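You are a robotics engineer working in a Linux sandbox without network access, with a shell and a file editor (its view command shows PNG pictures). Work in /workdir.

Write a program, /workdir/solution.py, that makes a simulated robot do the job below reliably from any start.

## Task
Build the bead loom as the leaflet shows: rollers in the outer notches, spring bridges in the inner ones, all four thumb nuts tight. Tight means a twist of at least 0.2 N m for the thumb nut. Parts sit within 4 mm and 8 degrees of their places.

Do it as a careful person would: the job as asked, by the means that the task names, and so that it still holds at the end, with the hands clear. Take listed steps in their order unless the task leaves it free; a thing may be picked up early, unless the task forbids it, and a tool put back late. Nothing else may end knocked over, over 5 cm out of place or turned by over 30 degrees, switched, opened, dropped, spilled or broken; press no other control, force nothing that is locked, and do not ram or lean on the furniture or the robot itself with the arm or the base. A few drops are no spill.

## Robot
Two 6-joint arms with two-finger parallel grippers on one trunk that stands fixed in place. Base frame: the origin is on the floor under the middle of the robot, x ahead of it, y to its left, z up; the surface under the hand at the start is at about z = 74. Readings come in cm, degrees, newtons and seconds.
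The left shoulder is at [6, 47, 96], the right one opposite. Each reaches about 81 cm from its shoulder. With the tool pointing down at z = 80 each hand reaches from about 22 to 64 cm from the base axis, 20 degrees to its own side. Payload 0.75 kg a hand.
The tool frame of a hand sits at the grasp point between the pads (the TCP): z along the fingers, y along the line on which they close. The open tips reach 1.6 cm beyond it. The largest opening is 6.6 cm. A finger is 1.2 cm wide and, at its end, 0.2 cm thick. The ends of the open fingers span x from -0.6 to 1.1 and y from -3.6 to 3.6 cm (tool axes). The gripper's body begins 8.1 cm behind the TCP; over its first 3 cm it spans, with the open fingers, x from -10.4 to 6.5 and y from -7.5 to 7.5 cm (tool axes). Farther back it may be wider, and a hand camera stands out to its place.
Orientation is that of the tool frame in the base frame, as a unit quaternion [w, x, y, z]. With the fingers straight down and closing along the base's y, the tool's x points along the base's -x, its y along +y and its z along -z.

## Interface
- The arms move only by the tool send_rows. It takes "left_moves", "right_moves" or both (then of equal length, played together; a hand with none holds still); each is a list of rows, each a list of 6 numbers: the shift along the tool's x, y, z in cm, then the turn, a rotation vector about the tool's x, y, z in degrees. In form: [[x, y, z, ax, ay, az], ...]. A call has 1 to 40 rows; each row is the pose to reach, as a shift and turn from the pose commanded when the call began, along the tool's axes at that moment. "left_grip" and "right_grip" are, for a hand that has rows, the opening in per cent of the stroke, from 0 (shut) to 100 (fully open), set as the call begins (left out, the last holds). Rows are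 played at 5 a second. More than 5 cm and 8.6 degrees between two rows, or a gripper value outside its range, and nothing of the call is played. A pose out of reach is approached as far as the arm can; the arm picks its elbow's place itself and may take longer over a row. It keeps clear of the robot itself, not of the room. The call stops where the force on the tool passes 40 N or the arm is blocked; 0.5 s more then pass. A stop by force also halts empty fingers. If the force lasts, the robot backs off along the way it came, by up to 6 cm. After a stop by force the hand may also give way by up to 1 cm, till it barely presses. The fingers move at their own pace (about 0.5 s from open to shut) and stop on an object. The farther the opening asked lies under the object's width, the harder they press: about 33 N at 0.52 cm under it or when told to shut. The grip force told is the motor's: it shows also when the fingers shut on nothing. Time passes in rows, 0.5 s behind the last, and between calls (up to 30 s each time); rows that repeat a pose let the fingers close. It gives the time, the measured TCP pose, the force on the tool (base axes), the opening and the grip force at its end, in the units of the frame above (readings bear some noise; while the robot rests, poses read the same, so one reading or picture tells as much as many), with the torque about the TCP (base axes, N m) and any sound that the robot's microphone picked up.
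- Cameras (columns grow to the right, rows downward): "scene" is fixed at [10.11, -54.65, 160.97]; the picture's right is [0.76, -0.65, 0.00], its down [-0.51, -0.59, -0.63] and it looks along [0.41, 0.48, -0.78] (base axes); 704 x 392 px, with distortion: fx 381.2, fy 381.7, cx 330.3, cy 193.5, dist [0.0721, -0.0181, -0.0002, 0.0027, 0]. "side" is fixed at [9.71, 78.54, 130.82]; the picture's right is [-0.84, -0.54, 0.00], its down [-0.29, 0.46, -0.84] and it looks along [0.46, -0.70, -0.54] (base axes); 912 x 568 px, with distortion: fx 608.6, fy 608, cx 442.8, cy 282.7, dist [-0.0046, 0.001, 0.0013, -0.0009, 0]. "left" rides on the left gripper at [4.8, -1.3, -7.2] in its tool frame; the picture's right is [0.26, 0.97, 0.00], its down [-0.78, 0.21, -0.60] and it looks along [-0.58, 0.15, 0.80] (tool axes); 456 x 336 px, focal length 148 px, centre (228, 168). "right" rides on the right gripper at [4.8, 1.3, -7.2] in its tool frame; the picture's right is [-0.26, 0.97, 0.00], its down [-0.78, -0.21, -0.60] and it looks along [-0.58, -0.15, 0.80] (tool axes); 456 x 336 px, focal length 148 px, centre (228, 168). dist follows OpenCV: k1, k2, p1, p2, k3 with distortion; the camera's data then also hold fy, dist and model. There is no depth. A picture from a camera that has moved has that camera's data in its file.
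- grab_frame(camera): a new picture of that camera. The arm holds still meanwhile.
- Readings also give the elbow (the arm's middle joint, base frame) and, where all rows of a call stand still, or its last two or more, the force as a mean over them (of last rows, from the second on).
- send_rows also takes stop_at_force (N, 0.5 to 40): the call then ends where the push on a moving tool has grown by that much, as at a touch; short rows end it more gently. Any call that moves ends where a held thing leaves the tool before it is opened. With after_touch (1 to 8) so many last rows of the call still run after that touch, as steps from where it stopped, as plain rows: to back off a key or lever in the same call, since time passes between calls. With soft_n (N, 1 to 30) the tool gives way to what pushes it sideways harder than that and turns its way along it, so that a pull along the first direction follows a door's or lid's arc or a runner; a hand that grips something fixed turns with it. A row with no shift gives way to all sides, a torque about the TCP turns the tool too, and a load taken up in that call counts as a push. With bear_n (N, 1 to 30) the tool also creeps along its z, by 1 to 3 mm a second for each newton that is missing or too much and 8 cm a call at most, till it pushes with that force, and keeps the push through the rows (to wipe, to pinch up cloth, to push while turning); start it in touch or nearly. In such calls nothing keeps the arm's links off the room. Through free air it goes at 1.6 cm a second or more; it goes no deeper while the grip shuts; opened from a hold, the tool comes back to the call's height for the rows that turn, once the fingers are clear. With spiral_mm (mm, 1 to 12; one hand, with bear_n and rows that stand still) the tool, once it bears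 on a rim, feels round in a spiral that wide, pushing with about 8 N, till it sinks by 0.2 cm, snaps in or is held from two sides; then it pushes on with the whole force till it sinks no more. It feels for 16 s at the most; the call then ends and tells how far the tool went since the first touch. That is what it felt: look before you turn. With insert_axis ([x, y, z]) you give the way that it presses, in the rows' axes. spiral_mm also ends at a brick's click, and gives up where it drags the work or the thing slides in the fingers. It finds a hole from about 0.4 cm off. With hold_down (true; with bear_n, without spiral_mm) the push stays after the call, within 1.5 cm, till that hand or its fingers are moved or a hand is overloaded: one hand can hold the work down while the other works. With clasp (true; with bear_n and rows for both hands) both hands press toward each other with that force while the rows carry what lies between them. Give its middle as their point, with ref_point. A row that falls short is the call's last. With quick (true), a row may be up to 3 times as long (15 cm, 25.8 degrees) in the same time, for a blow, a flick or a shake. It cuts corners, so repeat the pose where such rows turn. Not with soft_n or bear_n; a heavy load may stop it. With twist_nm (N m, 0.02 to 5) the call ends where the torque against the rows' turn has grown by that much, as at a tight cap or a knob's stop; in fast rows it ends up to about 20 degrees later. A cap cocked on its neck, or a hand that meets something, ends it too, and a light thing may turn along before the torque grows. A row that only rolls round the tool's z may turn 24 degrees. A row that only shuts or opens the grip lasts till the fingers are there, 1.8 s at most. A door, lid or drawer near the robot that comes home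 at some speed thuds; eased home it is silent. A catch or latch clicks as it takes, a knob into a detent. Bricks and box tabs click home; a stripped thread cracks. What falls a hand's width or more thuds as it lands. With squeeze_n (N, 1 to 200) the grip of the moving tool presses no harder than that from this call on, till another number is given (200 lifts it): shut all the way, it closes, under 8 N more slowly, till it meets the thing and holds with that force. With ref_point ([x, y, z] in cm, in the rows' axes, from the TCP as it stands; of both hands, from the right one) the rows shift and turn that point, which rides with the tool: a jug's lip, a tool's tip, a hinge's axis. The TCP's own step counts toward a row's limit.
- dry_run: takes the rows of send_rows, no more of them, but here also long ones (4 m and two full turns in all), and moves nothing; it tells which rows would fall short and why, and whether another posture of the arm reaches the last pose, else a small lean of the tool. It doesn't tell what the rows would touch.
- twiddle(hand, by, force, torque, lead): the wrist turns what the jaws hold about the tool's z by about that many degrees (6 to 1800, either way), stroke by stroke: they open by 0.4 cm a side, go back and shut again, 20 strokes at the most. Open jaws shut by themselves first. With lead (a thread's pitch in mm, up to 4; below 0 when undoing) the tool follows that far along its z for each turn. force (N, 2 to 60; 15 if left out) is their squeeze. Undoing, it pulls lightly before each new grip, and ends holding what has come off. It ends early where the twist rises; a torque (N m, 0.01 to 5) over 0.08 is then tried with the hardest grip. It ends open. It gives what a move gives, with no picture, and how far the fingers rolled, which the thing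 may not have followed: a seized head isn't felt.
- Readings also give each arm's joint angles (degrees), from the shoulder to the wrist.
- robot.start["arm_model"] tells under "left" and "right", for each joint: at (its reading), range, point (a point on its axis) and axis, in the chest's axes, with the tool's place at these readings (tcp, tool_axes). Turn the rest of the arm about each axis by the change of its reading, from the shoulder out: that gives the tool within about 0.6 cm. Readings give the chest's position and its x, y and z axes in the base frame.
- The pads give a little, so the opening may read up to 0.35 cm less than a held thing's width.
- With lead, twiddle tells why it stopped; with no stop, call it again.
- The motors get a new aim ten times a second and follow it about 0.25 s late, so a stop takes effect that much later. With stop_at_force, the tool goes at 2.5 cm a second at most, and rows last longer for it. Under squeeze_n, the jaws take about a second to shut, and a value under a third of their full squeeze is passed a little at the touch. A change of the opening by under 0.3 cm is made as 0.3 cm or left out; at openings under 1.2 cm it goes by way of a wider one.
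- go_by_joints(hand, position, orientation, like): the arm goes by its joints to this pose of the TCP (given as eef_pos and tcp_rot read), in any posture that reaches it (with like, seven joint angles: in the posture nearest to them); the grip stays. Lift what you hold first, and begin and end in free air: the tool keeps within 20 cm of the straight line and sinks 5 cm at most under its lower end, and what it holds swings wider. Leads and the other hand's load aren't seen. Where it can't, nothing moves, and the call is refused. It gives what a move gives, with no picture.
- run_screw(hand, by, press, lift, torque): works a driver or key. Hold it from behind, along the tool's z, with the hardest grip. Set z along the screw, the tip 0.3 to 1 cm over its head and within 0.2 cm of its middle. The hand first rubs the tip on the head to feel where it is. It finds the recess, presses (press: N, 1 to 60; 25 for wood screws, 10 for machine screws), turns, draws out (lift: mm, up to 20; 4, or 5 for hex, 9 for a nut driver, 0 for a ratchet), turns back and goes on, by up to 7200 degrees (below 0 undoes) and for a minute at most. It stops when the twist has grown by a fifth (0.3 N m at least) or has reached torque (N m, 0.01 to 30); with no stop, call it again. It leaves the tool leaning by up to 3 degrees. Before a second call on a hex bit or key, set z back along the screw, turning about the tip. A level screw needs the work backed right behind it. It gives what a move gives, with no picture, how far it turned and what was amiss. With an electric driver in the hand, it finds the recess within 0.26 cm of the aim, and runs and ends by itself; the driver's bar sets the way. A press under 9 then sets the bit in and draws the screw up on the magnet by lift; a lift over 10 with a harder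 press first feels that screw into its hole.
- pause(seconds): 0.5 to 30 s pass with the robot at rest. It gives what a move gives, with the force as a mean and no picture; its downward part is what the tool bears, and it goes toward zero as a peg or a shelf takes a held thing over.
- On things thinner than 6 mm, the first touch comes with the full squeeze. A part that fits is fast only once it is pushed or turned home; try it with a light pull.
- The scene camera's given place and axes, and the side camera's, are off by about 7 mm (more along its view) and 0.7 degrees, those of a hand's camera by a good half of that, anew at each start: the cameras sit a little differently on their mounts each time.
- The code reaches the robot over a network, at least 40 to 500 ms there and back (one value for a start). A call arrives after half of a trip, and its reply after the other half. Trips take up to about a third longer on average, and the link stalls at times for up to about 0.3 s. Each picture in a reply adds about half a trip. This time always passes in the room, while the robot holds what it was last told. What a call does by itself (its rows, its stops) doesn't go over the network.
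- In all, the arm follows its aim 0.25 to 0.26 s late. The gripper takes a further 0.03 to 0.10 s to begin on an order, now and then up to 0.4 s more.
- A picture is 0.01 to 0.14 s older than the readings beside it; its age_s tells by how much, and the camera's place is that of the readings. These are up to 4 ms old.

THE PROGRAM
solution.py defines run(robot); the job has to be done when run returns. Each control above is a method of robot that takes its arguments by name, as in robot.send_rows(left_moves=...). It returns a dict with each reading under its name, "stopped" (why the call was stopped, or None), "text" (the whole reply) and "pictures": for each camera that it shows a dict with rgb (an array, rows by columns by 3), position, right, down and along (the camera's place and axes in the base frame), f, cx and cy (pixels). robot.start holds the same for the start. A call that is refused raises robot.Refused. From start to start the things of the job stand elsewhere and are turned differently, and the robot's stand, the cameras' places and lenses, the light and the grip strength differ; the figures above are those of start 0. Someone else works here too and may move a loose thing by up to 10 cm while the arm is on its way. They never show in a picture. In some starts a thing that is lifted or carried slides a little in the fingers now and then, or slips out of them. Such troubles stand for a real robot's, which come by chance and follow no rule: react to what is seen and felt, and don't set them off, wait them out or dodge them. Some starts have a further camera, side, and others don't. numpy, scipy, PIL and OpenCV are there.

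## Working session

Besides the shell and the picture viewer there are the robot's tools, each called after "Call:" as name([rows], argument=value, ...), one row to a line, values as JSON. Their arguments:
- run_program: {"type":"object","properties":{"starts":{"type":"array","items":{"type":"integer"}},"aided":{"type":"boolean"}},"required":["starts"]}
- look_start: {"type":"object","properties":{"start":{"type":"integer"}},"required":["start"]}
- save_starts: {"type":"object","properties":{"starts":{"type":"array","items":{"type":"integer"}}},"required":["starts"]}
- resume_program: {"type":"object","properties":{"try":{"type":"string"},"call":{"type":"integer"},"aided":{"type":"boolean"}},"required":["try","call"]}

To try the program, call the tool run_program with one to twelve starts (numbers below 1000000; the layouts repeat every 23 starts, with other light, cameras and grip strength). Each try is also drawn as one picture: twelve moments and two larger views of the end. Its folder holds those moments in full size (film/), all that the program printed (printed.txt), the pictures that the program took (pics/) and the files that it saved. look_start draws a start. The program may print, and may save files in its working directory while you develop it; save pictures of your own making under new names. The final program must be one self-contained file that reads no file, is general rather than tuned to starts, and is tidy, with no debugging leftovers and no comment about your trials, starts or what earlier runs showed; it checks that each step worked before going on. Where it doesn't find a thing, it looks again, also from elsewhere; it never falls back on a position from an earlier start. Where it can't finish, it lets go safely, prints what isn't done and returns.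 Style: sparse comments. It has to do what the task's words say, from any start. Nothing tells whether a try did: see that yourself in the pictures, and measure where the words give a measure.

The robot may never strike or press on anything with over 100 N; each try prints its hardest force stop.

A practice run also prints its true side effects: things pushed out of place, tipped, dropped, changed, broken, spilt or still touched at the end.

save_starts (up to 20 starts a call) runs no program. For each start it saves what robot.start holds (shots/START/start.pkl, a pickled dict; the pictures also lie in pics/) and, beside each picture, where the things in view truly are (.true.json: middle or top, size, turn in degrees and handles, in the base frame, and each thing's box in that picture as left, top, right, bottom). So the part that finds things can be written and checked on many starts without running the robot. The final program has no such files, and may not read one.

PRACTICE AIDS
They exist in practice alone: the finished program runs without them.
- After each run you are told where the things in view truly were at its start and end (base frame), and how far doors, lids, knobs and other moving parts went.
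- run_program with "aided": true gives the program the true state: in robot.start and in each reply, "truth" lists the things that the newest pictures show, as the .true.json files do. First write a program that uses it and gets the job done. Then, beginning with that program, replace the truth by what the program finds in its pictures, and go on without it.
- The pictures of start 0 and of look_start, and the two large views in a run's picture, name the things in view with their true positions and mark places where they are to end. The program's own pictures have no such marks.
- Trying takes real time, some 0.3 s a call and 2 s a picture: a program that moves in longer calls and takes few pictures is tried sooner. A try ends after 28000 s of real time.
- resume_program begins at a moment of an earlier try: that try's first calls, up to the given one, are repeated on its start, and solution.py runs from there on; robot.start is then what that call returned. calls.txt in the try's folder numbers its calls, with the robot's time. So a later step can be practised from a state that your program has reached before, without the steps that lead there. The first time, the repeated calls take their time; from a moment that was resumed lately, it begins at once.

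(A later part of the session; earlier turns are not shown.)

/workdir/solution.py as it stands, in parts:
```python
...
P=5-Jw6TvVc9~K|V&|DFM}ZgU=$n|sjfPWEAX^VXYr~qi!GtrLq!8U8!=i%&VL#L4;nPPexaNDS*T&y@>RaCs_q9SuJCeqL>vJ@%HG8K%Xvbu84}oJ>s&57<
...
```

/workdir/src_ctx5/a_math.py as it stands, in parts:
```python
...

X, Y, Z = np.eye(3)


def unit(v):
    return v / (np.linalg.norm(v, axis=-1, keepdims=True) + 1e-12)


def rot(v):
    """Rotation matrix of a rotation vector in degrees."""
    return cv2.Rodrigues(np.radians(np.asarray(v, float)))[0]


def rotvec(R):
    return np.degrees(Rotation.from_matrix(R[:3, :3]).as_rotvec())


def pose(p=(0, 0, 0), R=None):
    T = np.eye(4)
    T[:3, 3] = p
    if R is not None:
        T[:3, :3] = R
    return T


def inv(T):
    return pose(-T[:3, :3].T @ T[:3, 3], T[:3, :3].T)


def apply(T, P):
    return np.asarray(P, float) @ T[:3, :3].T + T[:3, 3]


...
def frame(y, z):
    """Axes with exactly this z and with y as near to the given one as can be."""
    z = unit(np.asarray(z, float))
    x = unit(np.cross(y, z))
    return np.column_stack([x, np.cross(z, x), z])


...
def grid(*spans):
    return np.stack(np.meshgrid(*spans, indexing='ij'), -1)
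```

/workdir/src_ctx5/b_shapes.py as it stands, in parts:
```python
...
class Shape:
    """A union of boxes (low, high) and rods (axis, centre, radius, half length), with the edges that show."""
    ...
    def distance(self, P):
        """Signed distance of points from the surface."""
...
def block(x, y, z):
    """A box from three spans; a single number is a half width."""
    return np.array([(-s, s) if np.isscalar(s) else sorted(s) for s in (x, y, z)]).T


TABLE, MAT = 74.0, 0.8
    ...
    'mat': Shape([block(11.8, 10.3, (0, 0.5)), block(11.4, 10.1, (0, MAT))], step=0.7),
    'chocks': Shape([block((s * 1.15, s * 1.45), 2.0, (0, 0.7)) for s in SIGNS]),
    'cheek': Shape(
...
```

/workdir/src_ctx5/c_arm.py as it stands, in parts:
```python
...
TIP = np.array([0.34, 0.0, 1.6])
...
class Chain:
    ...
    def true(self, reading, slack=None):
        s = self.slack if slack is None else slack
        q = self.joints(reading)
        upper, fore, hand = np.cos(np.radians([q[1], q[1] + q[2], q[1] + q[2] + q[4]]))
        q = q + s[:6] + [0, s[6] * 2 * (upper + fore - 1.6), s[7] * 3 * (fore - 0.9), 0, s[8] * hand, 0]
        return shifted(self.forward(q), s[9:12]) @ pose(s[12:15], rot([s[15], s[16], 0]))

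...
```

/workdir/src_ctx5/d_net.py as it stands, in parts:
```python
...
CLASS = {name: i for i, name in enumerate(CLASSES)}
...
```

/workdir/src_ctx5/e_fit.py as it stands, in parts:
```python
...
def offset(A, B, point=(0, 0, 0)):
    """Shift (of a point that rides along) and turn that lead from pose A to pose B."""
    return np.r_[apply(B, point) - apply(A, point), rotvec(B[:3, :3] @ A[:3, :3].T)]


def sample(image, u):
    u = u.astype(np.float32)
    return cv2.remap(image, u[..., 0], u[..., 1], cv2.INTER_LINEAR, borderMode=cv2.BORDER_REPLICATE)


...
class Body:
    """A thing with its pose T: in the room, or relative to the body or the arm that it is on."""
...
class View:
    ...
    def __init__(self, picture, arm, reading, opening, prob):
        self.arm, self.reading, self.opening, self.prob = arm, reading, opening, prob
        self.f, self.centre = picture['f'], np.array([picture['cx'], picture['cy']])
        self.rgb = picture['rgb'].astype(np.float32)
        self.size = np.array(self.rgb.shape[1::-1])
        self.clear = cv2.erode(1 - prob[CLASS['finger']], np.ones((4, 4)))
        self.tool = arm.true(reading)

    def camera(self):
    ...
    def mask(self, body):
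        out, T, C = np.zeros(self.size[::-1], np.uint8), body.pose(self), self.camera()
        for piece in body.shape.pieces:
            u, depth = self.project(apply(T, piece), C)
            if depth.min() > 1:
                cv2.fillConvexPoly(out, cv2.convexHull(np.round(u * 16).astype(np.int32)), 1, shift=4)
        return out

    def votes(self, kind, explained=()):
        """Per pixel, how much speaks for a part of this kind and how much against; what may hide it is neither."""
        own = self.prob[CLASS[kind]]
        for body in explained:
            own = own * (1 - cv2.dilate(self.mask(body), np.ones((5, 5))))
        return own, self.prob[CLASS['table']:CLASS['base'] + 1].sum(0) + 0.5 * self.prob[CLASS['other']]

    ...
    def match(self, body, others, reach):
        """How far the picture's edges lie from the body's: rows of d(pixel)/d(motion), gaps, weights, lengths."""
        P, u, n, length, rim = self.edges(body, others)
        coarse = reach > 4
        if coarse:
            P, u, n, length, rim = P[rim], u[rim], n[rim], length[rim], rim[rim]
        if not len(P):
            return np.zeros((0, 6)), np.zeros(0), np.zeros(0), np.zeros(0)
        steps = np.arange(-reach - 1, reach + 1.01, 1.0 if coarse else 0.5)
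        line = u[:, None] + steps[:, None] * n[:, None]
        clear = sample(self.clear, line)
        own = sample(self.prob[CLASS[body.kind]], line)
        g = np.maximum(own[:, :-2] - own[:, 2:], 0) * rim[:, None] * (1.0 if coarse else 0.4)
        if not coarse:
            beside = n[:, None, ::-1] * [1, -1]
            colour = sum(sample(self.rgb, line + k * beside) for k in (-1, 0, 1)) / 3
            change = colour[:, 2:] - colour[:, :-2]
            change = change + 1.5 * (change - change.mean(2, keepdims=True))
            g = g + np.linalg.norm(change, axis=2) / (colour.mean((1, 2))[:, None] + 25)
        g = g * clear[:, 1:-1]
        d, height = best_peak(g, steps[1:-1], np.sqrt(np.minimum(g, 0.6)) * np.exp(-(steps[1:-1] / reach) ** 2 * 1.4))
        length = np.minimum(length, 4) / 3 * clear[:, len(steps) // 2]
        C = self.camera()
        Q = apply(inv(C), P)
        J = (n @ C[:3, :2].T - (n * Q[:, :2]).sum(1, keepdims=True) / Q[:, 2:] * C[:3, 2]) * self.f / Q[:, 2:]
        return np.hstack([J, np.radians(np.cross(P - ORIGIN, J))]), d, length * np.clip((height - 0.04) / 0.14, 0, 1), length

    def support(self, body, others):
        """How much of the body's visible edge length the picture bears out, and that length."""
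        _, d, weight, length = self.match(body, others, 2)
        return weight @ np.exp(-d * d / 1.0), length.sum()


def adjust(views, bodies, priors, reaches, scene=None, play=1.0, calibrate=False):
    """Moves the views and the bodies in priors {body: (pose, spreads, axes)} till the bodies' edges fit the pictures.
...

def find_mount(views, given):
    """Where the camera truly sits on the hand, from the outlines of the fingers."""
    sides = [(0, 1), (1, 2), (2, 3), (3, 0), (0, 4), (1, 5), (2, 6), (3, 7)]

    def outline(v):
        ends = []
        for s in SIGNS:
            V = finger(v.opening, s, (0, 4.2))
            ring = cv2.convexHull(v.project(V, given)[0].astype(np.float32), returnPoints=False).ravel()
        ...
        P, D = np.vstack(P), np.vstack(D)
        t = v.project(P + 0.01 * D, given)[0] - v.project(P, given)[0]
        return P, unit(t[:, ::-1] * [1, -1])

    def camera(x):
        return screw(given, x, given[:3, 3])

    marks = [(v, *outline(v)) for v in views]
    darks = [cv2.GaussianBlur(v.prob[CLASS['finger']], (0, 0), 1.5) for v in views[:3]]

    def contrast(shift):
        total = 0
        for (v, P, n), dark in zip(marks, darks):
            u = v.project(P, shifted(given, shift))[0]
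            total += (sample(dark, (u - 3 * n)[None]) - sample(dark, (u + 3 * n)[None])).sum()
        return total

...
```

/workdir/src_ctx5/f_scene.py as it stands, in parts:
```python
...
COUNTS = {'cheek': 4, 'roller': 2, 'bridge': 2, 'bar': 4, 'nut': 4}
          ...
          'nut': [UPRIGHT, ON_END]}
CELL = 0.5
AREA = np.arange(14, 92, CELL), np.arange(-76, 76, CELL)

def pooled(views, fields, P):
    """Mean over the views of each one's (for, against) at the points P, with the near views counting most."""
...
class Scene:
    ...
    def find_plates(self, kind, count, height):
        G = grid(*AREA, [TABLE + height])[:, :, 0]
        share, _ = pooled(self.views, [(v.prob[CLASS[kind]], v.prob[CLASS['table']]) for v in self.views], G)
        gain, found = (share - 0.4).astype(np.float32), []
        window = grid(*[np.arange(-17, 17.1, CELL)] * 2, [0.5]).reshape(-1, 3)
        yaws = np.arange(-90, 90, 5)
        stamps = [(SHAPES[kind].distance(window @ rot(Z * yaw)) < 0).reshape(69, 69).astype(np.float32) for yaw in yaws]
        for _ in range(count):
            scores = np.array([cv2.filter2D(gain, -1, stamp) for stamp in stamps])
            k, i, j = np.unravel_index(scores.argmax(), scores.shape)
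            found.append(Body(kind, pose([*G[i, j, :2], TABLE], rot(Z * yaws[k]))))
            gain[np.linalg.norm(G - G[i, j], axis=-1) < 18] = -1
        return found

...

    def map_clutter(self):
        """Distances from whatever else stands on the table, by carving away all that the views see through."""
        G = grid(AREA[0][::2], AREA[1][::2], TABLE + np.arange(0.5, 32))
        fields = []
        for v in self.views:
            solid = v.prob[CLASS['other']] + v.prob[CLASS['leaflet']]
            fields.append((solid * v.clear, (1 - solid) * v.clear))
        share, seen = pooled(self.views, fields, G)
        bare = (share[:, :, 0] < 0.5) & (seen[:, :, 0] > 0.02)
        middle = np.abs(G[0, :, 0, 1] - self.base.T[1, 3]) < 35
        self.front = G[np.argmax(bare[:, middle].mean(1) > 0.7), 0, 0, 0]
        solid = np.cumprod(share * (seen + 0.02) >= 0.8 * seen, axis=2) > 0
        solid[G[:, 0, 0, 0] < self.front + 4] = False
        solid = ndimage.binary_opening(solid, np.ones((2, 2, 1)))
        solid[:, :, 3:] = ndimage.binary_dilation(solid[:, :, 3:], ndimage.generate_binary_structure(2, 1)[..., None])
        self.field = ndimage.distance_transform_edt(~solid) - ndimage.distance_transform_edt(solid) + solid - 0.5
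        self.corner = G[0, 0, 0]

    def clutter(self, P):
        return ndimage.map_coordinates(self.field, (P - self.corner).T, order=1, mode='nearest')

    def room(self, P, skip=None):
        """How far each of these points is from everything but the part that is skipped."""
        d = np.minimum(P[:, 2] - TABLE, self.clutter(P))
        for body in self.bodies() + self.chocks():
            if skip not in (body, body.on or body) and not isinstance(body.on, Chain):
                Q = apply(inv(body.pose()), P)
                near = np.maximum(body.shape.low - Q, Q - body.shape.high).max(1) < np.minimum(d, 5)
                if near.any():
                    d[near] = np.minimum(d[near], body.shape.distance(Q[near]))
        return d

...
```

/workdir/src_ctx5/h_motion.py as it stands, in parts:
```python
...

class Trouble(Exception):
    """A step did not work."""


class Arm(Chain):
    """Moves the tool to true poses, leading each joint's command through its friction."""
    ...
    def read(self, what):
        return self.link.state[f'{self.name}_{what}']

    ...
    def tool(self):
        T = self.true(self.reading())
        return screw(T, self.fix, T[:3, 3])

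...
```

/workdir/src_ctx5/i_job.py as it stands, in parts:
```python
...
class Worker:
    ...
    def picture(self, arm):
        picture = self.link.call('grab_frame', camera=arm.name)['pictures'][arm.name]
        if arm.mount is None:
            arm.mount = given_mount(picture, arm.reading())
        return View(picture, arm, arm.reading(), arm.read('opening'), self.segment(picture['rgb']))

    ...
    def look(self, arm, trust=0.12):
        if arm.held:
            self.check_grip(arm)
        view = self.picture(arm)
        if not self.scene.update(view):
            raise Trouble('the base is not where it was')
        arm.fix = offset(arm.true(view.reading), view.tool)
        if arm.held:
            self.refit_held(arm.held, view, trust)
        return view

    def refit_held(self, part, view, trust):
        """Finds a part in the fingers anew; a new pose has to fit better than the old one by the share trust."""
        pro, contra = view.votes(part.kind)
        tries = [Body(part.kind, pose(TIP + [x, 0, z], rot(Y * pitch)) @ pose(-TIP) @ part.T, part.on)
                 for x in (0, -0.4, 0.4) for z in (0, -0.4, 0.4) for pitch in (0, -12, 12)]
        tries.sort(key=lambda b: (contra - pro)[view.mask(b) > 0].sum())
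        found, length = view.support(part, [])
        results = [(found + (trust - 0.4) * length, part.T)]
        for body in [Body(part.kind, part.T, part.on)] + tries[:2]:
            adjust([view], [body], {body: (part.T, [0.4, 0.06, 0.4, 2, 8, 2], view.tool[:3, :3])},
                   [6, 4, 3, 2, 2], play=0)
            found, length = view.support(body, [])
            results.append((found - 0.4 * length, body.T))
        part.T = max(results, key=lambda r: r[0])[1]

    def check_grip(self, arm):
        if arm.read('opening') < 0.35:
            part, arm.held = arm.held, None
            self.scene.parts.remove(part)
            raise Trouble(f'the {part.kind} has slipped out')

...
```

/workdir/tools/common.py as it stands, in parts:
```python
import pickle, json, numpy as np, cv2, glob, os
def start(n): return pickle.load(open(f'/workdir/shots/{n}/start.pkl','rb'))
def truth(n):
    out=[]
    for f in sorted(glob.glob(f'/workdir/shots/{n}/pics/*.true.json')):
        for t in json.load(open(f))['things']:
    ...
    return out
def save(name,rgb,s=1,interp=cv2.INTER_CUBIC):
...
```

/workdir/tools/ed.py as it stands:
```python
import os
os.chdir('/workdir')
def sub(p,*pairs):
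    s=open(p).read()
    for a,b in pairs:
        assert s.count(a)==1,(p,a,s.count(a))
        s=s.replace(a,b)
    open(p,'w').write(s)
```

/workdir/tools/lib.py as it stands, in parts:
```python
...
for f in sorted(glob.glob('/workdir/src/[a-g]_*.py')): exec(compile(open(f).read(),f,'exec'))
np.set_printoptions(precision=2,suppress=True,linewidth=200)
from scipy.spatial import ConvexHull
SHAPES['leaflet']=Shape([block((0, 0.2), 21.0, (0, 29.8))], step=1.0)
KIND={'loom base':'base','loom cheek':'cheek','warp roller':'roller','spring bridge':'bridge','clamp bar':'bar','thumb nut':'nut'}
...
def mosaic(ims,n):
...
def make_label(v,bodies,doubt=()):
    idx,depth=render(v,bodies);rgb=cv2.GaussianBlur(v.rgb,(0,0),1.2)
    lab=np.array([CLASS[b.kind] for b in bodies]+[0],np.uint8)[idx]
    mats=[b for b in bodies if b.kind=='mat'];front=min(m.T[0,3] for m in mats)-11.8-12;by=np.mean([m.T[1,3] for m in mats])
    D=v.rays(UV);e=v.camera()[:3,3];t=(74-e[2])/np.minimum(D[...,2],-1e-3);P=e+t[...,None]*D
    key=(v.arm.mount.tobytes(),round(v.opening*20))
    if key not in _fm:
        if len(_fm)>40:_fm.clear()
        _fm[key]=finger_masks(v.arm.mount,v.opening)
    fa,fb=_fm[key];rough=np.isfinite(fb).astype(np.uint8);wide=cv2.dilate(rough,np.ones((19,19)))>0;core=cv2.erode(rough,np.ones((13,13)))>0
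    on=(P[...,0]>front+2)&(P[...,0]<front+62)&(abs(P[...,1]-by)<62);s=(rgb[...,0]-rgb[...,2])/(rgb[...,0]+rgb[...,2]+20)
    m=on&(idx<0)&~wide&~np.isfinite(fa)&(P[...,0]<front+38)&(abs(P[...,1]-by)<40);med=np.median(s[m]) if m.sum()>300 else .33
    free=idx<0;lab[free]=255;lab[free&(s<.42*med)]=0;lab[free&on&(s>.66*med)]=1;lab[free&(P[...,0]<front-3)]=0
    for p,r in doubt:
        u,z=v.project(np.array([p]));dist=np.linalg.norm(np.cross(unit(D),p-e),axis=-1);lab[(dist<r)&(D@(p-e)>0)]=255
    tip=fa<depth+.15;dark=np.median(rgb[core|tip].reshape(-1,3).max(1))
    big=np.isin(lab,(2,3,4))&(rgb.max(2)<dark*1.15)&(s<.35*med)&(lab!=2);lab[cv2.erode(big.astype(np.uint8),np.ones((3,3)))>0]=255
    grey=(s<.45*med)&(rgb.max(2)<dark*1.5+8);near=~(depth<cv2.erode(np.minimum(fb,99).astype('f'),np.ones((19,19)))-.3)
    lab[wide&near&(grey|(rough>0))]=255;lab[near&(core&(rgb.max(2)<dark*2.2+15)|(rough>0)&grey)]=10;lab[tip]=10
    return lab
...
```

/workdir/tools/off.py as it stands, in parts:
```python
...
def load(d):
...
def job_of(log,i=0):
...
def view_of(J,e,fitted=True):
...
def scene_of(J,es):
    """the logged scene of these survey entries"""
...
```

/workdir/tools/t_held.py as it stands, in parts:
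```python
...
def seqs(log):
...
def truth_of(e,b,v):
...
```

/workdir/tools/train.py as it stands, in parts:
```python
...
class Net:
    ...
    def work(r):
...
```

View /workdir/view/a.png

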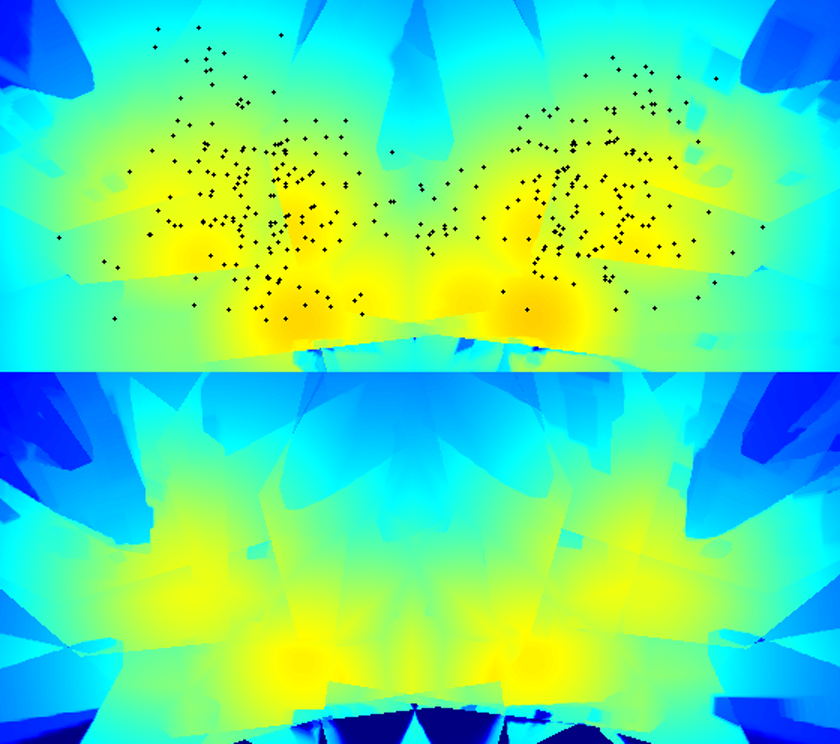

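```bash
cd /workdir && PYTHONPATH=tools python3 - <<'E'
from ed import *
sub('src/e_fit.py',
("""    return cv2.remap(image, u[..., 0], u[..., 1], cv2.INTER_LINEAR, borderMode=cv2.BORDER_REPLICATE)
""","""    values = cv2.remap(image, u[..., 0], u[..., 1], cv2.INTER_LINEAR, borderMode=cv2.BORDER_REPLICATE)
    return values.astype(np.float32)
"""),
("""        self.arm, self.reading, self.opening, self.prob = arm, reading, opening, prob
""","""        self.arm, self.reading, self.opening = arm, reading, opening
"""),
("""        self.rgb = picture['rgb'].astype(np.float32)
""","""        self.rgb, self.levels = picture['rgb'], np.round(255 * prob).astype(np.uint8)
"""),
("""        self.clear = cv2.erode(1 - prob[CLASS['finger']], np.ones((4, 4)))
        self.tool = arm.true(reading)
""","""        self.clear = cv2.erode(1 - self.share('finger'), np.ones((4, 4)))
        self.tool = arm.true(reading)

    def share(self, *kinds):
        return self.levels[[CLASS[kind] for kind in kinds]].sum(0, dtype=np.float32) / 255
"""),
("""        own = self.prob[CLASS[kind]]
""","""        own = self.share(kind)
"""),
("self.prob[CLASS['table']:CLASS['base'] + 1].sum(0) + 0.5 * self.prob[CLASS['other']]","self.share('table', 'mat', 'leaflet', 'base') + 0.5 * self.share('other')"),
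("sample(self.prob[CLASS[body.kind]], line)","sample(self.levels[CLASS[body.kind]], line) / 255"),
("v.prob[CLASS['finger']], (0, 0)","v.share('finger'), (0, 0)"))
sub('src/f_scene.py',
("(v.prob[CLASS[kind]], v.prob[CLASS['table']])","(v.share(kind), v.share('table'))"),
("v.prob[CLASS['other']] + v.prob[CLASS['leaflet']]","v.share('other', 'leaflet')"))
sub('tools/lib.py',("np.set_printoptions(precision=2,suppress=True,linewidth=200)\n","np.set_printoptions(precision=2,suppress=True,linewidth=200)\nView.prob=property(lambda v:v.levels.astype('f')/255)\n"),
("cv2.GaussianBlur(v.rgb,(0,0),1.2)","cv2.GaussianBlur(v.rgb.astype('f'),(0,0),1.2)"))
E
cat tools/t_crowd.py | cut -c1-300; cat tools/t_sticky.py | cut -c1-300; cat tools/t_chain.py | cut -c1-300; grep -v checkpoint runs/015_start12/dev.txt | grep -E "survey|TROUBLE|take" | cut -c1-120 | head -20
```

```text
from off import *
log=load('../runs/'+sys.argv[1]);J=job_of(log);k=int(sys.argv[2]);es=[e for e in log if e.get('survey')][18*k:18*k+18];S=scene_of(J,es)
b=min(S.loose(),key=lambda b:np.linalg.norm(b.centre()[:2]-eval(sys.argv[3])));print(b.kind,b.centre(),rotvec(b.T))
for a in J.arms:
    o,c,h=takings(a,b,[]);R=[]
    for g,cc in zip(o,c):
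        P,need=hand_points(g.opening);T=b.T@g.T;P=apply(T,P);P3=np.vstack([P,P+1.5*Z,P+4*Z]);sp=S.room(P3,b)-np.tile(need,3);i=sp.argmin();R.append((sp[i],cc,tilt(T),apply(inv(T),P3[i]),P3[i],a.joints(T).round()))
    R.sort(key=lambda r:-r[0]);print(a.name,len(R));[print(*r) for r in R[:4]]
F=S.field;H=(F<0).sum(2).astype(float);im=cv2.applyColorMap((H/32*255).astype(np.uint8),cv2.COLORMAP_JET);im=cv2.resize(im,None,fx=6,fy=6,interpolation=0)
for p in S.bodies():
    for q in apply(p.pose(),p.shape.edges[:,:3]): cv2.circle(im,(int((q[1]+76+.5)*6),int((q[0]-14+.5)*6)),0,(255,255,255))
cv2.imwrite('/workdir/view/a.png',im[::-1,::-1])
from t_held import *
def refit(part,view,margin,prior=[0.4, 0.06, 0.4, 2, 8, 2]):
    pro, contra = view.votes(part.kind)
    tries = [Body(part.kind, pose(TIP + [x, 0, z], rot(Y * pitch)) @ pose(-TIP) @ part.T, part.on)
             for x in (0, -0.4, 0.4) for z in (0, -0.4, 0.4) for pitch in (0, -12, 12)]
    tries.sort(key=lambda b: (contra - pro)[view.mask(b) > 0].sum())
    def score(b):
        f,l=view.support(b,[]);return f-.4*l,l
    s,l=score(part);results=[(s+margin*l,part.T)] if margin is not None else []
    for body in [Body(part.kind, part.T, part.on)] + tries[:2]:
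        adjust([view], [body], {body: (part.T, prior, view.tool[:3, :3])},[6, 4, 3, 2, 2], play=0)
        results.append((score(body)[0], body.T))
    part.T = max(results, key=lambda r: r[0])[1]
M=[None,0.06,0.12,0.2,9]
def job(d):
    log=load(d);J=job_of(log);out=[]
    for s in seqs(log):
        B=None
        for i,(e,k,T) in enumerate(s[:6]):
            v=view_of(J,e)
            if B is None:
                b=Body(k,T,v.arm);refit(b,v,None);B=[Body(k,b.T,v.arm) for m in M]
            else:
                for b,m in zip(B,M): refit(b,v,m)
            row=[]
            for b in B:
                r=truth_of(e,b,v)
                if r is None: break
                a=angle(b.pose(v)[:3,2],Z);a=min(a,180-a);t=min(r[1]['tilt'],180-r[1]['tilt'])
                row.append([np.linalg.norm(r[0]),abs(a-t) if k!='roller' else 0])
            else: out.append((k,i,row))
    return out
if __name__=='__main__':
    with Pool(2) as P: R=sum(P.map(job,sys.argv[1:],1),[])
    for k in COUNTS:
        A=np.array([r for kk,i,r in R if kk==k and i>0])
        if len(A): print(k,len(A),'pos',A[:,:,0].mean(0),'p90',np.percentile(A[:,:,0],90,0),'tilt',A[:,:,1].mean(0),'p90',np.percentile(A[:,:,1],90,0))
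from off import *
log=load('../runs/013_start1');J=job_of(log);es=[e for e in log if e.get('survey')][18:36];S=scene_of(J,es)
print(J.base_state(),[m.T[:3,3] for m in S.mats]);rng=np.random.default_rng(int(sys.argv[1]));S.parts=[]
for kind,rest,name in [('bridge',ON_SIDE,'side'),('cheek',ON_SIDE,'side'),('nut',ON_END,'edge'),('nut',UPSIDE_DOWN,'ud'),('cheek',UPSIDE_DOWN,'ud'),('bar',ON_SIDE,'side')]:
    for k in range(3):
        p=S.mats[k%2].T[:3,3]+rng.uniform(-1,1,3)*[9,4,0];b=Body(kind,S.resting(kind,rot(Z*rng.uniform(0,360))@rest,p));S.parts=[b];J.detours=0;t=time.time();txt=[]
        for i in range(5):
            (c,g,pl),a=min(((J.plan(a,b),a) for a in J.arms),key=lambda o:o[0][0])
            if not g: txt.append('NONE');break
            s='%s %.0f t%d'%(a.name[0],c,tilt(b.T@g.T))
            if pl.grasp:
                o=J.other(a);s+=' HAND q %s %s gap %.1f tk %d'%(a.joints(pl.T@g.hold).round()[3:],o.joints(pl.T@pl.grasp.T).round()[3:],hand_gap(g.hold,g.opening,pl.grasp.T,pl.grasp.opening),tilt(pl.grasp.T))
                b.on,b.T,o.grasp=o,inv(pl.grasp.hold),pl.grasp;c,g,pl=J.plan(o,b,70);b.on=None;s+=' then %.0f'%c
            txt.append(s+' t%d '%tilt(pl.T@g.hold)+('seat' if pl.seat else '%s up%s'%(pl.T[:3,3].round(),pl.T[2,:3].round())))
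            if pl.seat: break
            b.T=pl.T;J.detours+=1
        print(kind,name,p[:2].round(),' | '.join(txt),'%.0fs'%(time.time()-t))
[40 75s] survey 16 base [40.81 -1.12 49.09] stretch 63.5 front 25.0 [[40.7, -1.3, 48.0]] [ 1.4  0.4 -0.3 -2.6  1.3  1.1]
[95 230s] survey 16 base [37.9  -1.25 87.68] stretch 54.4 front 25.0 [[37.8, -1.5, 87.0]] [ 1.5  0.3 -0.2 -2.5  1.3  1.1
[97 245s] take left cheek tilt 1 cost 0.0 w 1.8 q [-26. -25.  44.  -0.  70.  64.]
[127 358s] take right cheek tilt 1 cost 0.0 w 1.8 q [ 24. -26.  45.  -1.  70. -66.]
[153 406s] take left cheek tilt 30 cost 6.0 w 1.8 q [ -4. -14.  28. -24.  55.  54.]
[176 444s] TROUBLE there is no way to take a cheek
[216 530s] survey 16 base [37.83 -1.24 87.61] stretch 54.3 front 25.0 [[37.8, -1.5, 87.0]] [ 1.5  0.5 -0.3 -2.7  1.4  1.
[216 530s] TROUBLE there is no way to take a cheek
[254 616s] survey 16 base [37.84 -1.26 87.65] stretch 54.3 front 25.0 [[37.8, -1.5, 87.0]] [ 1.5  0.5 -0.4 -2.7  1.5  1.
[254 616s] TROUBLE there is no way to take a cheek
[292 702s] survey 16 base [37.82 -1.25 87.63] stretch 54.3 front 25.0 [[37.8, -1.5, 87.0]] [ 1.5  0.5 -0.5 -2.7  1.6  1.
[292 702s] TROUBLE there is no way to take a cheek
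[330 789s] survey 16 base [37.8  -1.27 87.65] stretch 54.3 front 25.0 [[37.8, -1.5, 87.0]] [ 1.5  0.5 -0.4 -2.7  1.6  1.
[330 789s] TROUBLE there is no way to take a cheek
[368 876s] survey 16 base [37.8  -1.27 87.65] stretch 54.3 front 25.0 [[37.8, -1.5, 87.0]] [ 1.5  0.4 -0.4 -2.7  1.6  1.
[368 876s] TROUBLE there is no way to take a cheek
[406 962s] survey 16 base [37.83 -1.26 87.6 ] stretch 54.3 front 25.0 [[37.8, -1.5, 87.0]] [ 1.5  0.5 -0.5 -2.7  1.6  1.
[406 962s] TROUBLE there is no way to take a cheek
[444 1048s] survey 16 base [37.83 -1.26 87.62] stretch 54.3 front 25.0 [[37.8, -1.5, 87.0]] [ 1.5  0.5 -0.4 -2.7  1.5  1
[444 1048s] TROUBLE there is no way to take a cheek
```

```bash
cd /workdir/tools && python3 -c "
from lib import *
ims=[cv2.resize(start(n)['pictures']['scene']['rgb'][40:392,100:640],(216,141),interpolation=cv2.INTER_AREA) for n in range(30)]
save('a',mosaic(ims,6))
"
```

```text
(no output)
```

View /workdir/view/a.png

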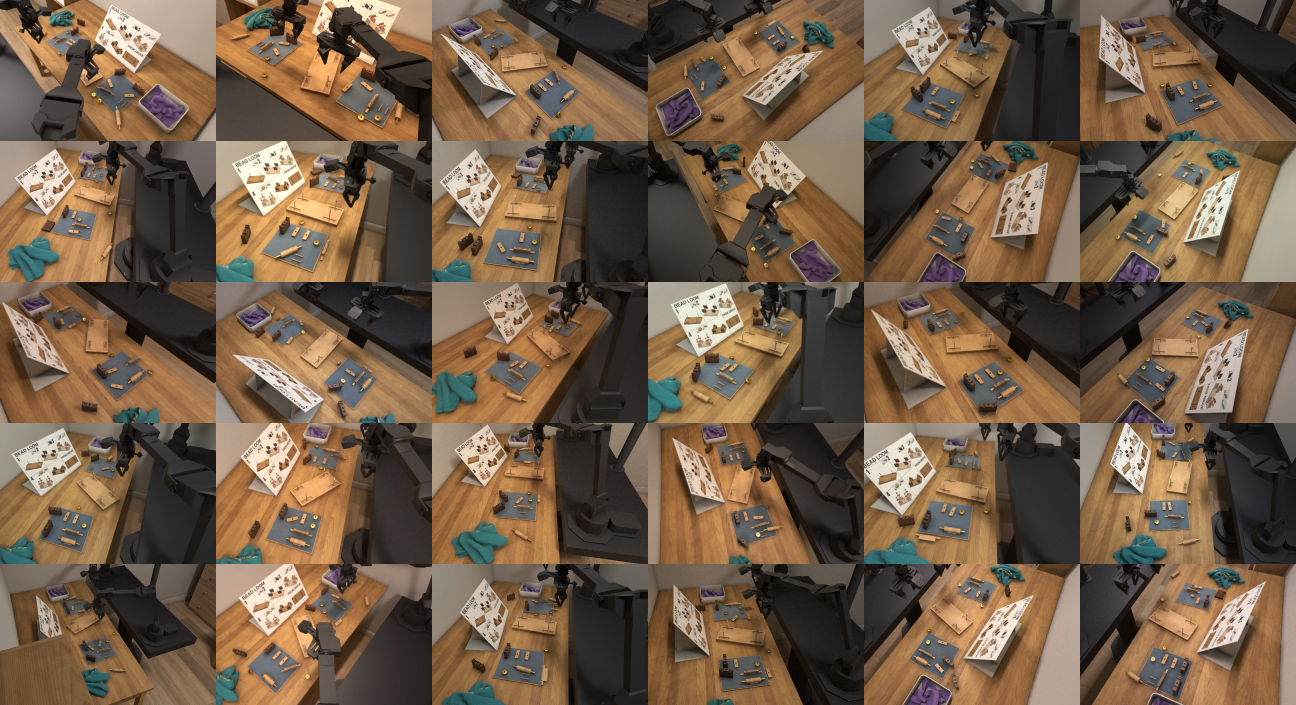

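```bash
cd /workdir && PYTHONPATH=tools python3 - <<'E'
from ed import *
s=open('src/f_scene.py').read()
a=s.index("    def map_clutter(self):");b=s.index("    def clutter(self, P):")
s=s[:a]+'''    def map_clutter(self):
        """Distances from the leaflet and the low things around, by carving away all that the views see through."""
        G = grid(AREA[0][::2], AREA[1][::2], TABLE + np.arange(0.5, 32))

        def hull(height, *kinds):
            fields = ((v.share(*kinds) * v.clear, (1 - v.share(*kinds)) * v.clear) for v in self.views)
            return pooled(self.views, fields, G[:, :, :height])

        share, seen = hull(LOW_THINGS, 'other', 'leaflet')
        bare = (share[:, :, 0] < 0.5) & (seen[:, :, 0] > 0.02)
        middle = np.abs(G[0, :, 0, 1] - self.base.T[1, 3]) < 35
        self.front = G[np.argmax(bare[:, middle].mean(1) > 0.7), 0, 0, 0]
        solid = hull(G.shape[2], 'leaflet')[0] > 0.65
        solid[:, :, :LOW_THINGS] |= np.cumprod(share * (seen + 0.02) >= 0.8 * seen, axis=2) > 0
        solid[G[:, 0, 0, 0] < self.front + 4] = False
        solid = ndimage.binary_opening(solid, np.ones((2, 2, 1)))
        solid[:, :, 3:] = ndimage.binary_dilation(solid[:, :, 3:], ndimage.generate_binary_structure(2, 1)[..., None])
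        self.field = ndimage.distance_transform_edt(~solid) - ndimage.distance_transform_edt(solid) + solid - 0.5
        self.corner = G[0, 0, 0].copy()

'''+s[b:]
s=s.replace("CELL = 0.5\n","CELL, LOW_THINGS = 0.5, 8\n")
open('src/f_scene.py','w').write(s)
E
cd tools && python3 t_crowd.py 015_start12 2 "[68,-32]"
```

```text
cheek [ 65.   -38.77  76.5 ] [-0.12  0.55 25.57]
left 0
right 290
-1.0645521893079548 16.374965892114254 19.44018153411692 [-1.59  3.48 -2.5 ] [ 63.64 -43.28  80.87] [  5. -32.  60.  10.  44. 154.]
-1.1540085902375747 31.958785899385212 15.228716388679313 [-1.91  4.1  -3.4 ] [ 66.21 -43.79  80.55] [  3. -14.  24.  15.  76. 153.]
-1.1563849078154926 17.032128496285285 29.44018135499794 [ 1.85 -3.86 -3.4 ] [ 63.28 -43.88  81.26] [  4. -35.  69.  21.  30. -37.]
-1.1639973023080372 12.361846892034446 19.44018153411692 [-3.   7.5 -8.1] [ 61.7  -32.04  87.91] [  6. -31.  57.   9.  45. -25.]
```

View /workdir/view/a.png

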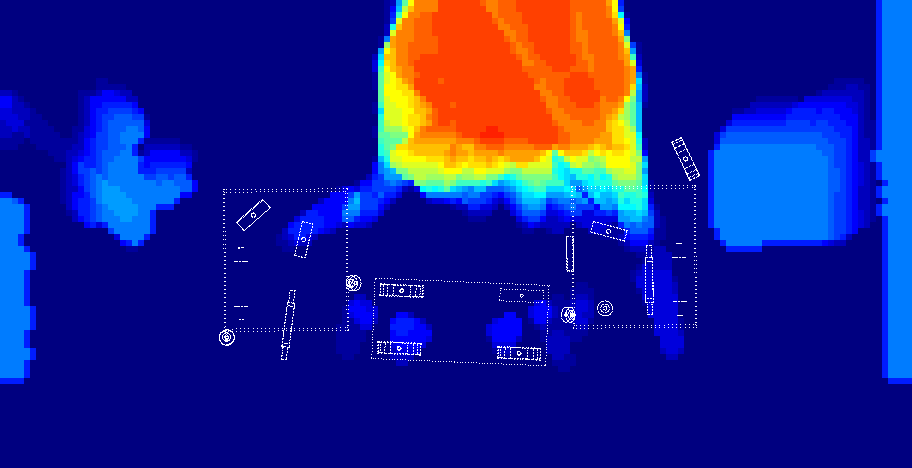

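```bash
cd /workdir && PYTHONPATH=tools python3 - <<'E'
from ed import *
s=open('src/f_scene.py').read()
a=s.index("    def map_clutter(self):");b=s.index("    def room(self")
s=s[:a]+'''    def find_leaflet(self):
        """Fits the leaflet, beginning with the line along which it meets the table."""
        G = grid(*AREA, [TABLE + 0.5])[:, :, 0]
        paper = pooled(self.views, [(v.share('leaflet'), v.share('table', 'mat')) for v in self.views], G)[0] > 0.7
        foot = G[paper & (np.cumsum(paper, 0) == 1)]
        if len(foot) < 20:
            raise Trouble('the leaflet is not in sight')
        a, b = (np.median(half, 0) for half in np.array_split(foot[foot[:, 1].argsort()], 2))
        leaflet = Body('leaflet', pose((a + b) / 2, frame(b - a, Z) @ rot(Y * 25)))
        for reach in (30, 24, 18, 12, 8, 6, 5):
            adjust(self.views, [leaflet], {leaflet: (leaflet.T, [3, 3, 0.3, 0.5, 5, 5], np.eye(3))}, [reach], play=0)
        return leaflet

    def map_clutter(self):
        """Distances from the low things around, by carving away all that the views see through."""
        G = grid(AREA[0][::2], AREA[1][::2], TABLE + np.arange(0.5, LOW_THINGS))
        solids = [v.share('other', 'leaflet') for v in self.views]
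        share, seen = pooled(self.views, [(s * v.clear, (1 - s) * v.clear) for s, v in zip(solids, self.views)], G)
        bare = (share[:, :, 0] < 0.5) & (seen[:, :, 0] > 0.02)
        middle = np.abs(G[0, :, 0, 1] - self.base.T[1, 3]) < 35
        self.front = G[np.argmax(bare[:, middle].mean(1) > 0.7), 0, 0, 0]
        solid = np.cumprod(share * (seen + 0.02) >= 0.8 * seen, axis=2) > 0
        solid[G[:, 0, 0, 0] < self.front + 4] = False
        solid = np.pad(ndimage.binary_opening(solid, np.ones((2, 2, 1))), [(0, 0), (0, 0), (0, 8)])
        self.field = ndimage.distance_transform_edt(~solid) - ndimage.distance_transform_edt(solid) + solid - 0.5
        self.corner, self.leaflet = G[0, 0, 0].copy(), self.find_leaflet()

    def clutter(self, P):
        low = ndimage.map_coordinates(self.field, (P - self.corner).T, order=1, mode='nearest')
        return np.minimum(low, self.leaflet.shape.distance(apply(inv(self.leaflet.T), P)) - 0.7)

'''+s[b:]
open('src/f_scene.py','w').write(s)
sub('src/b_shapes.py',("    'chocks':","    'leaflet': Shape([block((0, 0.2), 21.0, (0, 29.8))], step=1.0),\n    'chocks':"))
sub('src/h_motion.py',('''class Trouble(Exception):
    """A step did not work."""


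''',''))
sub('src/a_math.py',('''X, Y, Z = np.eye(3)

''','''X, Y, Z = np.eye(3)


class Trouble(Exception):
    """A step did not work."""

'''))
E
cat > tools/t_leaf.py <<'E'
from off import *
from multiprocessing import Pool
def job(d):
    log=load(d);J=job_of(log);es=[e for e in log if e.get('survey')][:18]
    S=scene_of(J,es);L=S.leaflet;f,l=np.sum([v.support(L,[]) for v in S.views],0)
    print(d,L.T[:3,3],rotvec(L.T),'sup %.2f'%(f/l),'front',S.front,'mats',[round(m.T[0,3]-11.8,1) for m in S.mats])
with Pool(2) as P: P.map(job,sys.argv[1:],1)
E
cd tools && python3 t_leaf.py ../runs/011_start{1,4,9} ../runs/013_start{15,21,5} ../runs/015_start12; python3 t_crowd.py 015_start12 2 "[68,-32]"
```

```text
../runs/013_start15 [65.82  3.97 74.06] [ 0.48 28.41 -2.98] sup 0.74 front 25.0 mats [np.float64(36.3), np.float64(36.5)]
../runs/013_start5 [67.25 -3.58 74.12] [ 1.21 28.25 -4.97] sup 0.75 front 25.0 mats [np.float64(37.1), np.float64(37.4)]
../runs/013_start21 [ 62.2  -15.09  74.41] [-3.06 28.98 10.59] sup 0.81 front 20.0 mats [np.float64(32.0), np.float64(32.3)]
../runs/015_start12 [68.93 -9.22 74.01] [ 1.17 28.14 -4.73] sup 0.74 front 25.0 mats [np.float64(37.0), np.float64(36.4)]
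cheek [ 65.   -38.77  76.5 ] [-0.12  0.55 25.57]
left 0
right 290
1.812713244305621 41.27256085388229 30.5151461212229 [0.83 2.24 1.6 ] [ 65.6  -36.21  75.91] [ 16. -28.  57. -31.  42.  14.]
1.4588090899371118 38.84309664442168 25.68310438958334 [-10.4  -0.   -8.1] [ 71.56 -31.26  88.15] [ 16. -26.  51. -27.  55.   6.]
1.447469143451475 41.36764586295336 30.5151461212229 [ 1.66 -3.96 -2.5 ] [ 63.12 -41.84  82.26] [ 15. -32.  64. -33.  39.  16.]
1.169406226287812 51.13663116332481 30.5151461212229 [-1.59  3.96 -2.5 ] [ 62.6  -42.08  82.06] [  15.  -33.   66.  -34.   38. -163.]multiprocessing.pool.RemoteTraceback: 
"""
Traceback (most recent call last):
  File "/workdir/tools/t_leaf.py", line 5, in job
    S=scene_of(J,es);L=S.leaflet;f,l=np.sum([v.support(L,[]) for v in S.views],0)
  File "/workdir/tools/off.py", line 24, in scene_of
    S=Scene.__new__(Scene);S.views=[view_of(J,e) for e in es];B=bodies_of(es[-1]);S.base,S.mats,S.parts=B[0],B[1:3],B[3:]
                                                                          ~~^^^^
IndexError: list index out of range
"""

The above exception was the direct cause of the following exception:

Traceback (most recent call last):
  File "/workdir/tools/t_leaf.py", line 7, in <module>
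    with Pool(2) as P: P.map(job,sys.argv[1:],1)
                       ~~~~~^^^^^^^^^^^^^^^^^^^^
IndexError: list index out of range
```

View /workdir/view/a.png

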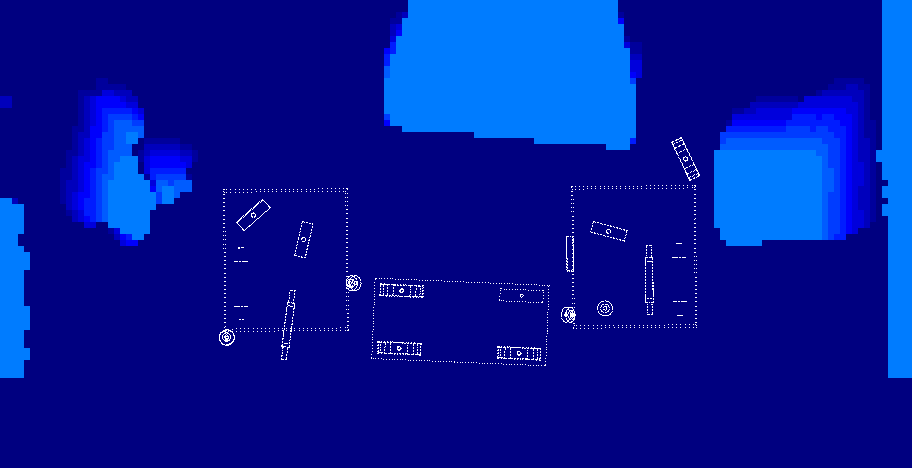

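```bash
cd /workdir && cat tools/t_held.py | cut -c1-250; PYTHONPATH=tools python3 - <<'E'
from ed import *
sub('src/f_scene.py',("rot(Y * 25)","rot(Y * 28)"))
s=open('src/i_job.py').read()
a=s.index("    def refit_held(");b=s.index("    def check_grip(")
s=s[:a]+s[b:]
s=s.replace("self.refit_held(","refit_held(")
open('src/i_job.py','w').write(s)
sub('src/e_fit.py',('''def find_mount(views, given):''','''def refit_held(part, view, trust):
    """Finds a part in the fingers anew, and tells how well it fits. A new pose has to be better by the share trust."""
    own = view.share(part.kind)
    gain = 2 * own + view.share('finger') - 1

    def slid(x, z, pitch):
        return Body(part.kind, pose(TIP, rot(Y * pitch)) @ pose([x, 0, z] - TIP) @ part.T, part.on)

    @functools.cache
    def cover(slide):
        return gain[view.mask(slid(*slide)) > 0].sum()

    def worth(body):
        found, length = view.support(body, [])
        return found - 0.4 * length + 0.01 * gain[view.mask(body) > 0].sum() + trust * length * (body is part)

    best, tries = (0, 0, 0), [slid(0, 0, 0)]
    for size in (0.75, 0.25):
        for _ in range(4):
            best = max(map(tuple, best + size * grid([0, -1, 1], [0, -1, 1], [0, -16, 16]).reshape(-1, 3)), key=cover)
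    tries.append(slid(*best))
    for body in tries:
        adjust([view], [body], {body: (body.T, [0.4, 0.06, 0.4, 2, 8, 2], view.tool[:3, :3])}, [6, 4, 3, 2, 2], play=0)
    part.T = max([part] + tries, key=worth).T
    inside = view.mask(part) > 0
    return own[inside].sum() / ((1 - view.share('finger'))[inside].sum() + 1)


def find_mount(views, given):'''))
E
cat > tools/t_slide.py <<'E'
from t_held import *
def job(d):
    log=load(d);J=job_of(log);out=[];rng=np.random.default_rng(0)
    for s in seqs(log):
        for i,(e,k,T) in enumerate(s[:5]):
            v=view_of(J,e);b=Body(k,T,v.arm);t=time.time();fill=refit_held(b,v,.06);t=time.time()-t;f,l=v.support(b,[]);r=truth_of(e,b,v);T0=b.T;er=[]
            for mag in(.3,1,2):
                x,z,p=rng.normal(size=3)*mag*[.7,.7,8];c=Body(k,pose(TIP+[x,0,z],rot(Y*p))@pose(-TIP)@T0,v.arm);refit_held(c,v,.12);o=offset(T0,c.T,c.shape.middle);er.append(np.linalg.norm(o[:3]))
            out.append((k,d[-11:],e['n'],fill,f/(l+1),l,np.linalg.norm(r[0]) if r else -1,np.linalg.norm(offset(T,T0,b.shape.middle)[:3]),*er,t))
    return out
if __name__=='__main__':
    with Pool(2) as P: R=sum(P.map(job,sys.argv[1:],1),[])
    print('fill sup len trutherr moved | err.3 err1 err2 time')
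    for k in COUNTS:
        A=np.array([r[3:] for r in R if r[0]==k])
        if len(A): print(k,len(A));print(np.percentile(A,[3,50,90,100],0))
    for r in R:
        if r[6]>.45 or r[3]<.75: print(r[:3],np.array(r[3:]))
E
cd tools && python3 t_slide.py ../runs/013_start{15,21,5} ../runs/015_start12 ../runs/014_start1
```

```text
from off import *
from multiprocessing import Pool
cv2.setNumThreads(1)
def seqs(log):
    out=[];last=None
    for e in log:
        h=[(k,T) for k,T,s in e.get('bodies') or [] if s=='held']
        if h and e.get('truth'):
            if last!=(h[0][0],e['cam']): out.append([])
            out[-1].append((e,h[0][0],inv(e['tool'])@h[0][1]))
        last=(h[0][0],e['cam']) if h else None
    return out
def truth_of(e,b,v):
    c=[t for t in e['truth'] if KIND.get(t['name'])==b.kind];p=apply(b.pose(v),b.shape.middle)
    tb=[t for t in e['truth'] if t['name']=='loom base']
    if not c or not tb: return None
    t=min(c,key=lambda t:np.linalg.norm(p-t['centre']));d=(e['bodies'][0][1][:3,3]-tb[0]['centre'])*[1,1,0]
    return (v.tool[:3,:3].T@(t['centre']+d-p),t) if np.linalg.norm(p-t['centre'])<2 else None
def job(d):
    log=load(d);J=job_of(log);out=[]
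    for s in seqs(log):
        T1=None;txt=[]
        for e,k,T in s[:int(os.environ.get('N',4))]:
            v=view_of(J,e);b=Body(k,T if T1 is None else T1,v.arm);T0=b.T;pro,con=v.votes(k);sc=lambda b:((pro-con)[v.mask(b)>0].sum()/v.mask(b).sum(),v.support(b,[])[0]);s0=sc(b)
            J.refit_held(b,v);o=offset(T0,b.T,b.shape.middle);s1=sc(b)
            if T1 is None: T1=b.T
            r=truth_of(e,Body(k,T1,v.arm),v)
            if r: txt.append('%d err(%.2f %.2f) fit(%.2f %.2f %.1f) m%+.2f s%+d/%d tl %d/%.0f'%(e['n'],r[0][0],r[0][2],o[0],o[2],o[4],s1[0]-s0[0],s1[1]-s0[1],s0[1],r[1]['tilt'],angle((v.tool@T1)[:3,2],Z)))
        out.append(d[-3:]+' '+k[:3]+' '+' | '.join(txt))
    return out
if __name__=='__main__':
    with Pool(2) as P: print('\n'.join(sum(P.map(job,sys.argv[1:],1),[])))
fill sup len trutherr moved | err.3 err1 err2 time
cheek 69
[[  0.79   0.52 108.96   0.07   0.     0.     0.     0.     0.07]
 [  0.9    0.71 219.25   0.18   0.     0.04   0.04   0.04   0.07]
 [  0.94   0.8  239.6    0.36   0.15   0.13   0.13   0.9    0.08]
 [  0.95   0.85 248.72   0.58   0.42   0.27   0.27   1.6    0.09]]
roller 22
[[  0.44   0.52  85.67  -0.33   0.     0.     0.     0.     0.05]
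 [  0.83   0.79 115.51   0.21   0.     0.04   0.06   0.06   0.06]
 [  0.9    0.85 124.35   0.55   0.3    0.12   0.74   0.61   0.06]
 [  0.92   0.88 134.13   0.75   4.44   0.36   0.86   8.89   0.08]]
bridge 14
[[  0.62   0.49 165.6    0.11   0.     0.01   0.01   0.01   0.06]
 [  0.79   0.68 180.04   0.29   0.     0.22   0.24   0.26   0.07]
 [  0.89   0.76 193.97   0.53   0.     0.55   0.51   1.73   0.08]
 [  0.92   0.81 197.8    0.84   0.43   0.61   2.2    2.65   0.09]]
nut 9
[[ 0.96  0.72 54.37 -1.    0.    0.    0.02  0.01  0.05]
 [ 0.97  0.82 56.07 -1.    0.    0.01  0.05  0.09  0.05]
 [ 0.98  0.86 57.54  0.11  0.    0.04  0.14  0.33  0.06]
 [ 0.98  0.87 57.81  0.12  0.    0.08  0.28  0.36  0.06]]
('roller', '013_start15', 286) [  0.73   0.69 100.97   0.26   0.     0.28   0.79   0.88   0.07]
('roller', '013_start15', 288) [  0.69   0.65 100.3    0.28   0.     0.04   0.86   0.66   0.06]
('bridge', '013_start15', 351) [  0.73   0.55 167.76   0.12   0.     0.22   0.2    0.51   0.07]
('bridge', '013_start15', 353) [  0.72   0.52 180.62   0.13   0.     0.18   0.46   0.28   0.08]
('roller', '013_start21', 210) [  0.91   0.84 119.51   0.57   0.     0.02   0.02   0.02   0.05]
('roller', '013_start21', 237) [  0.9    0.75 119.82   0.75   0.17   0.07   0.06   0.06   0.05]
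('bridge', '013_start21', 265) [  0.64   0.74 175.46   0.36   0.     0.23   0.49   2.65   0.08]
('bridge', '013_start21', 267) [  0.6    0.68 191.83   0.46   0.     0.36   2.2    2.25   0.07]
('bridge', '013_start21', 272) [  0.68   0.71 183.84   0.57   0.     0.45   0.51   0.47   0.07]
('bridge', '013_start21', 286) [  0.89   0.76 164.82   0.84   0.     0.02   0.01   0.01   0.06]
('cheek', '/013_start5', 220) [  0.93   0.68 222.48   0.52   0.     0.03   0.04   0.02   0.08]
('cheek', '/013_start5', 248) [  0.9    0.79 152.67   0.5    0.     0.02   0.07   0.02   0.08]
('roller', '/013_start5', 377) [  0.9    0.81 134.13   0.65   0.     0.     0.01   0.01   0.05]
('roller', '/013_start5', 379) [ 0.01  0.34 60.76 -1.    4.44  0.36  0.79  8.89  0.08]
('cheek', '015_start12', 159) [  0.9    0.7  108.53   0.58   0.     0.     0.     0.     0.07]
```

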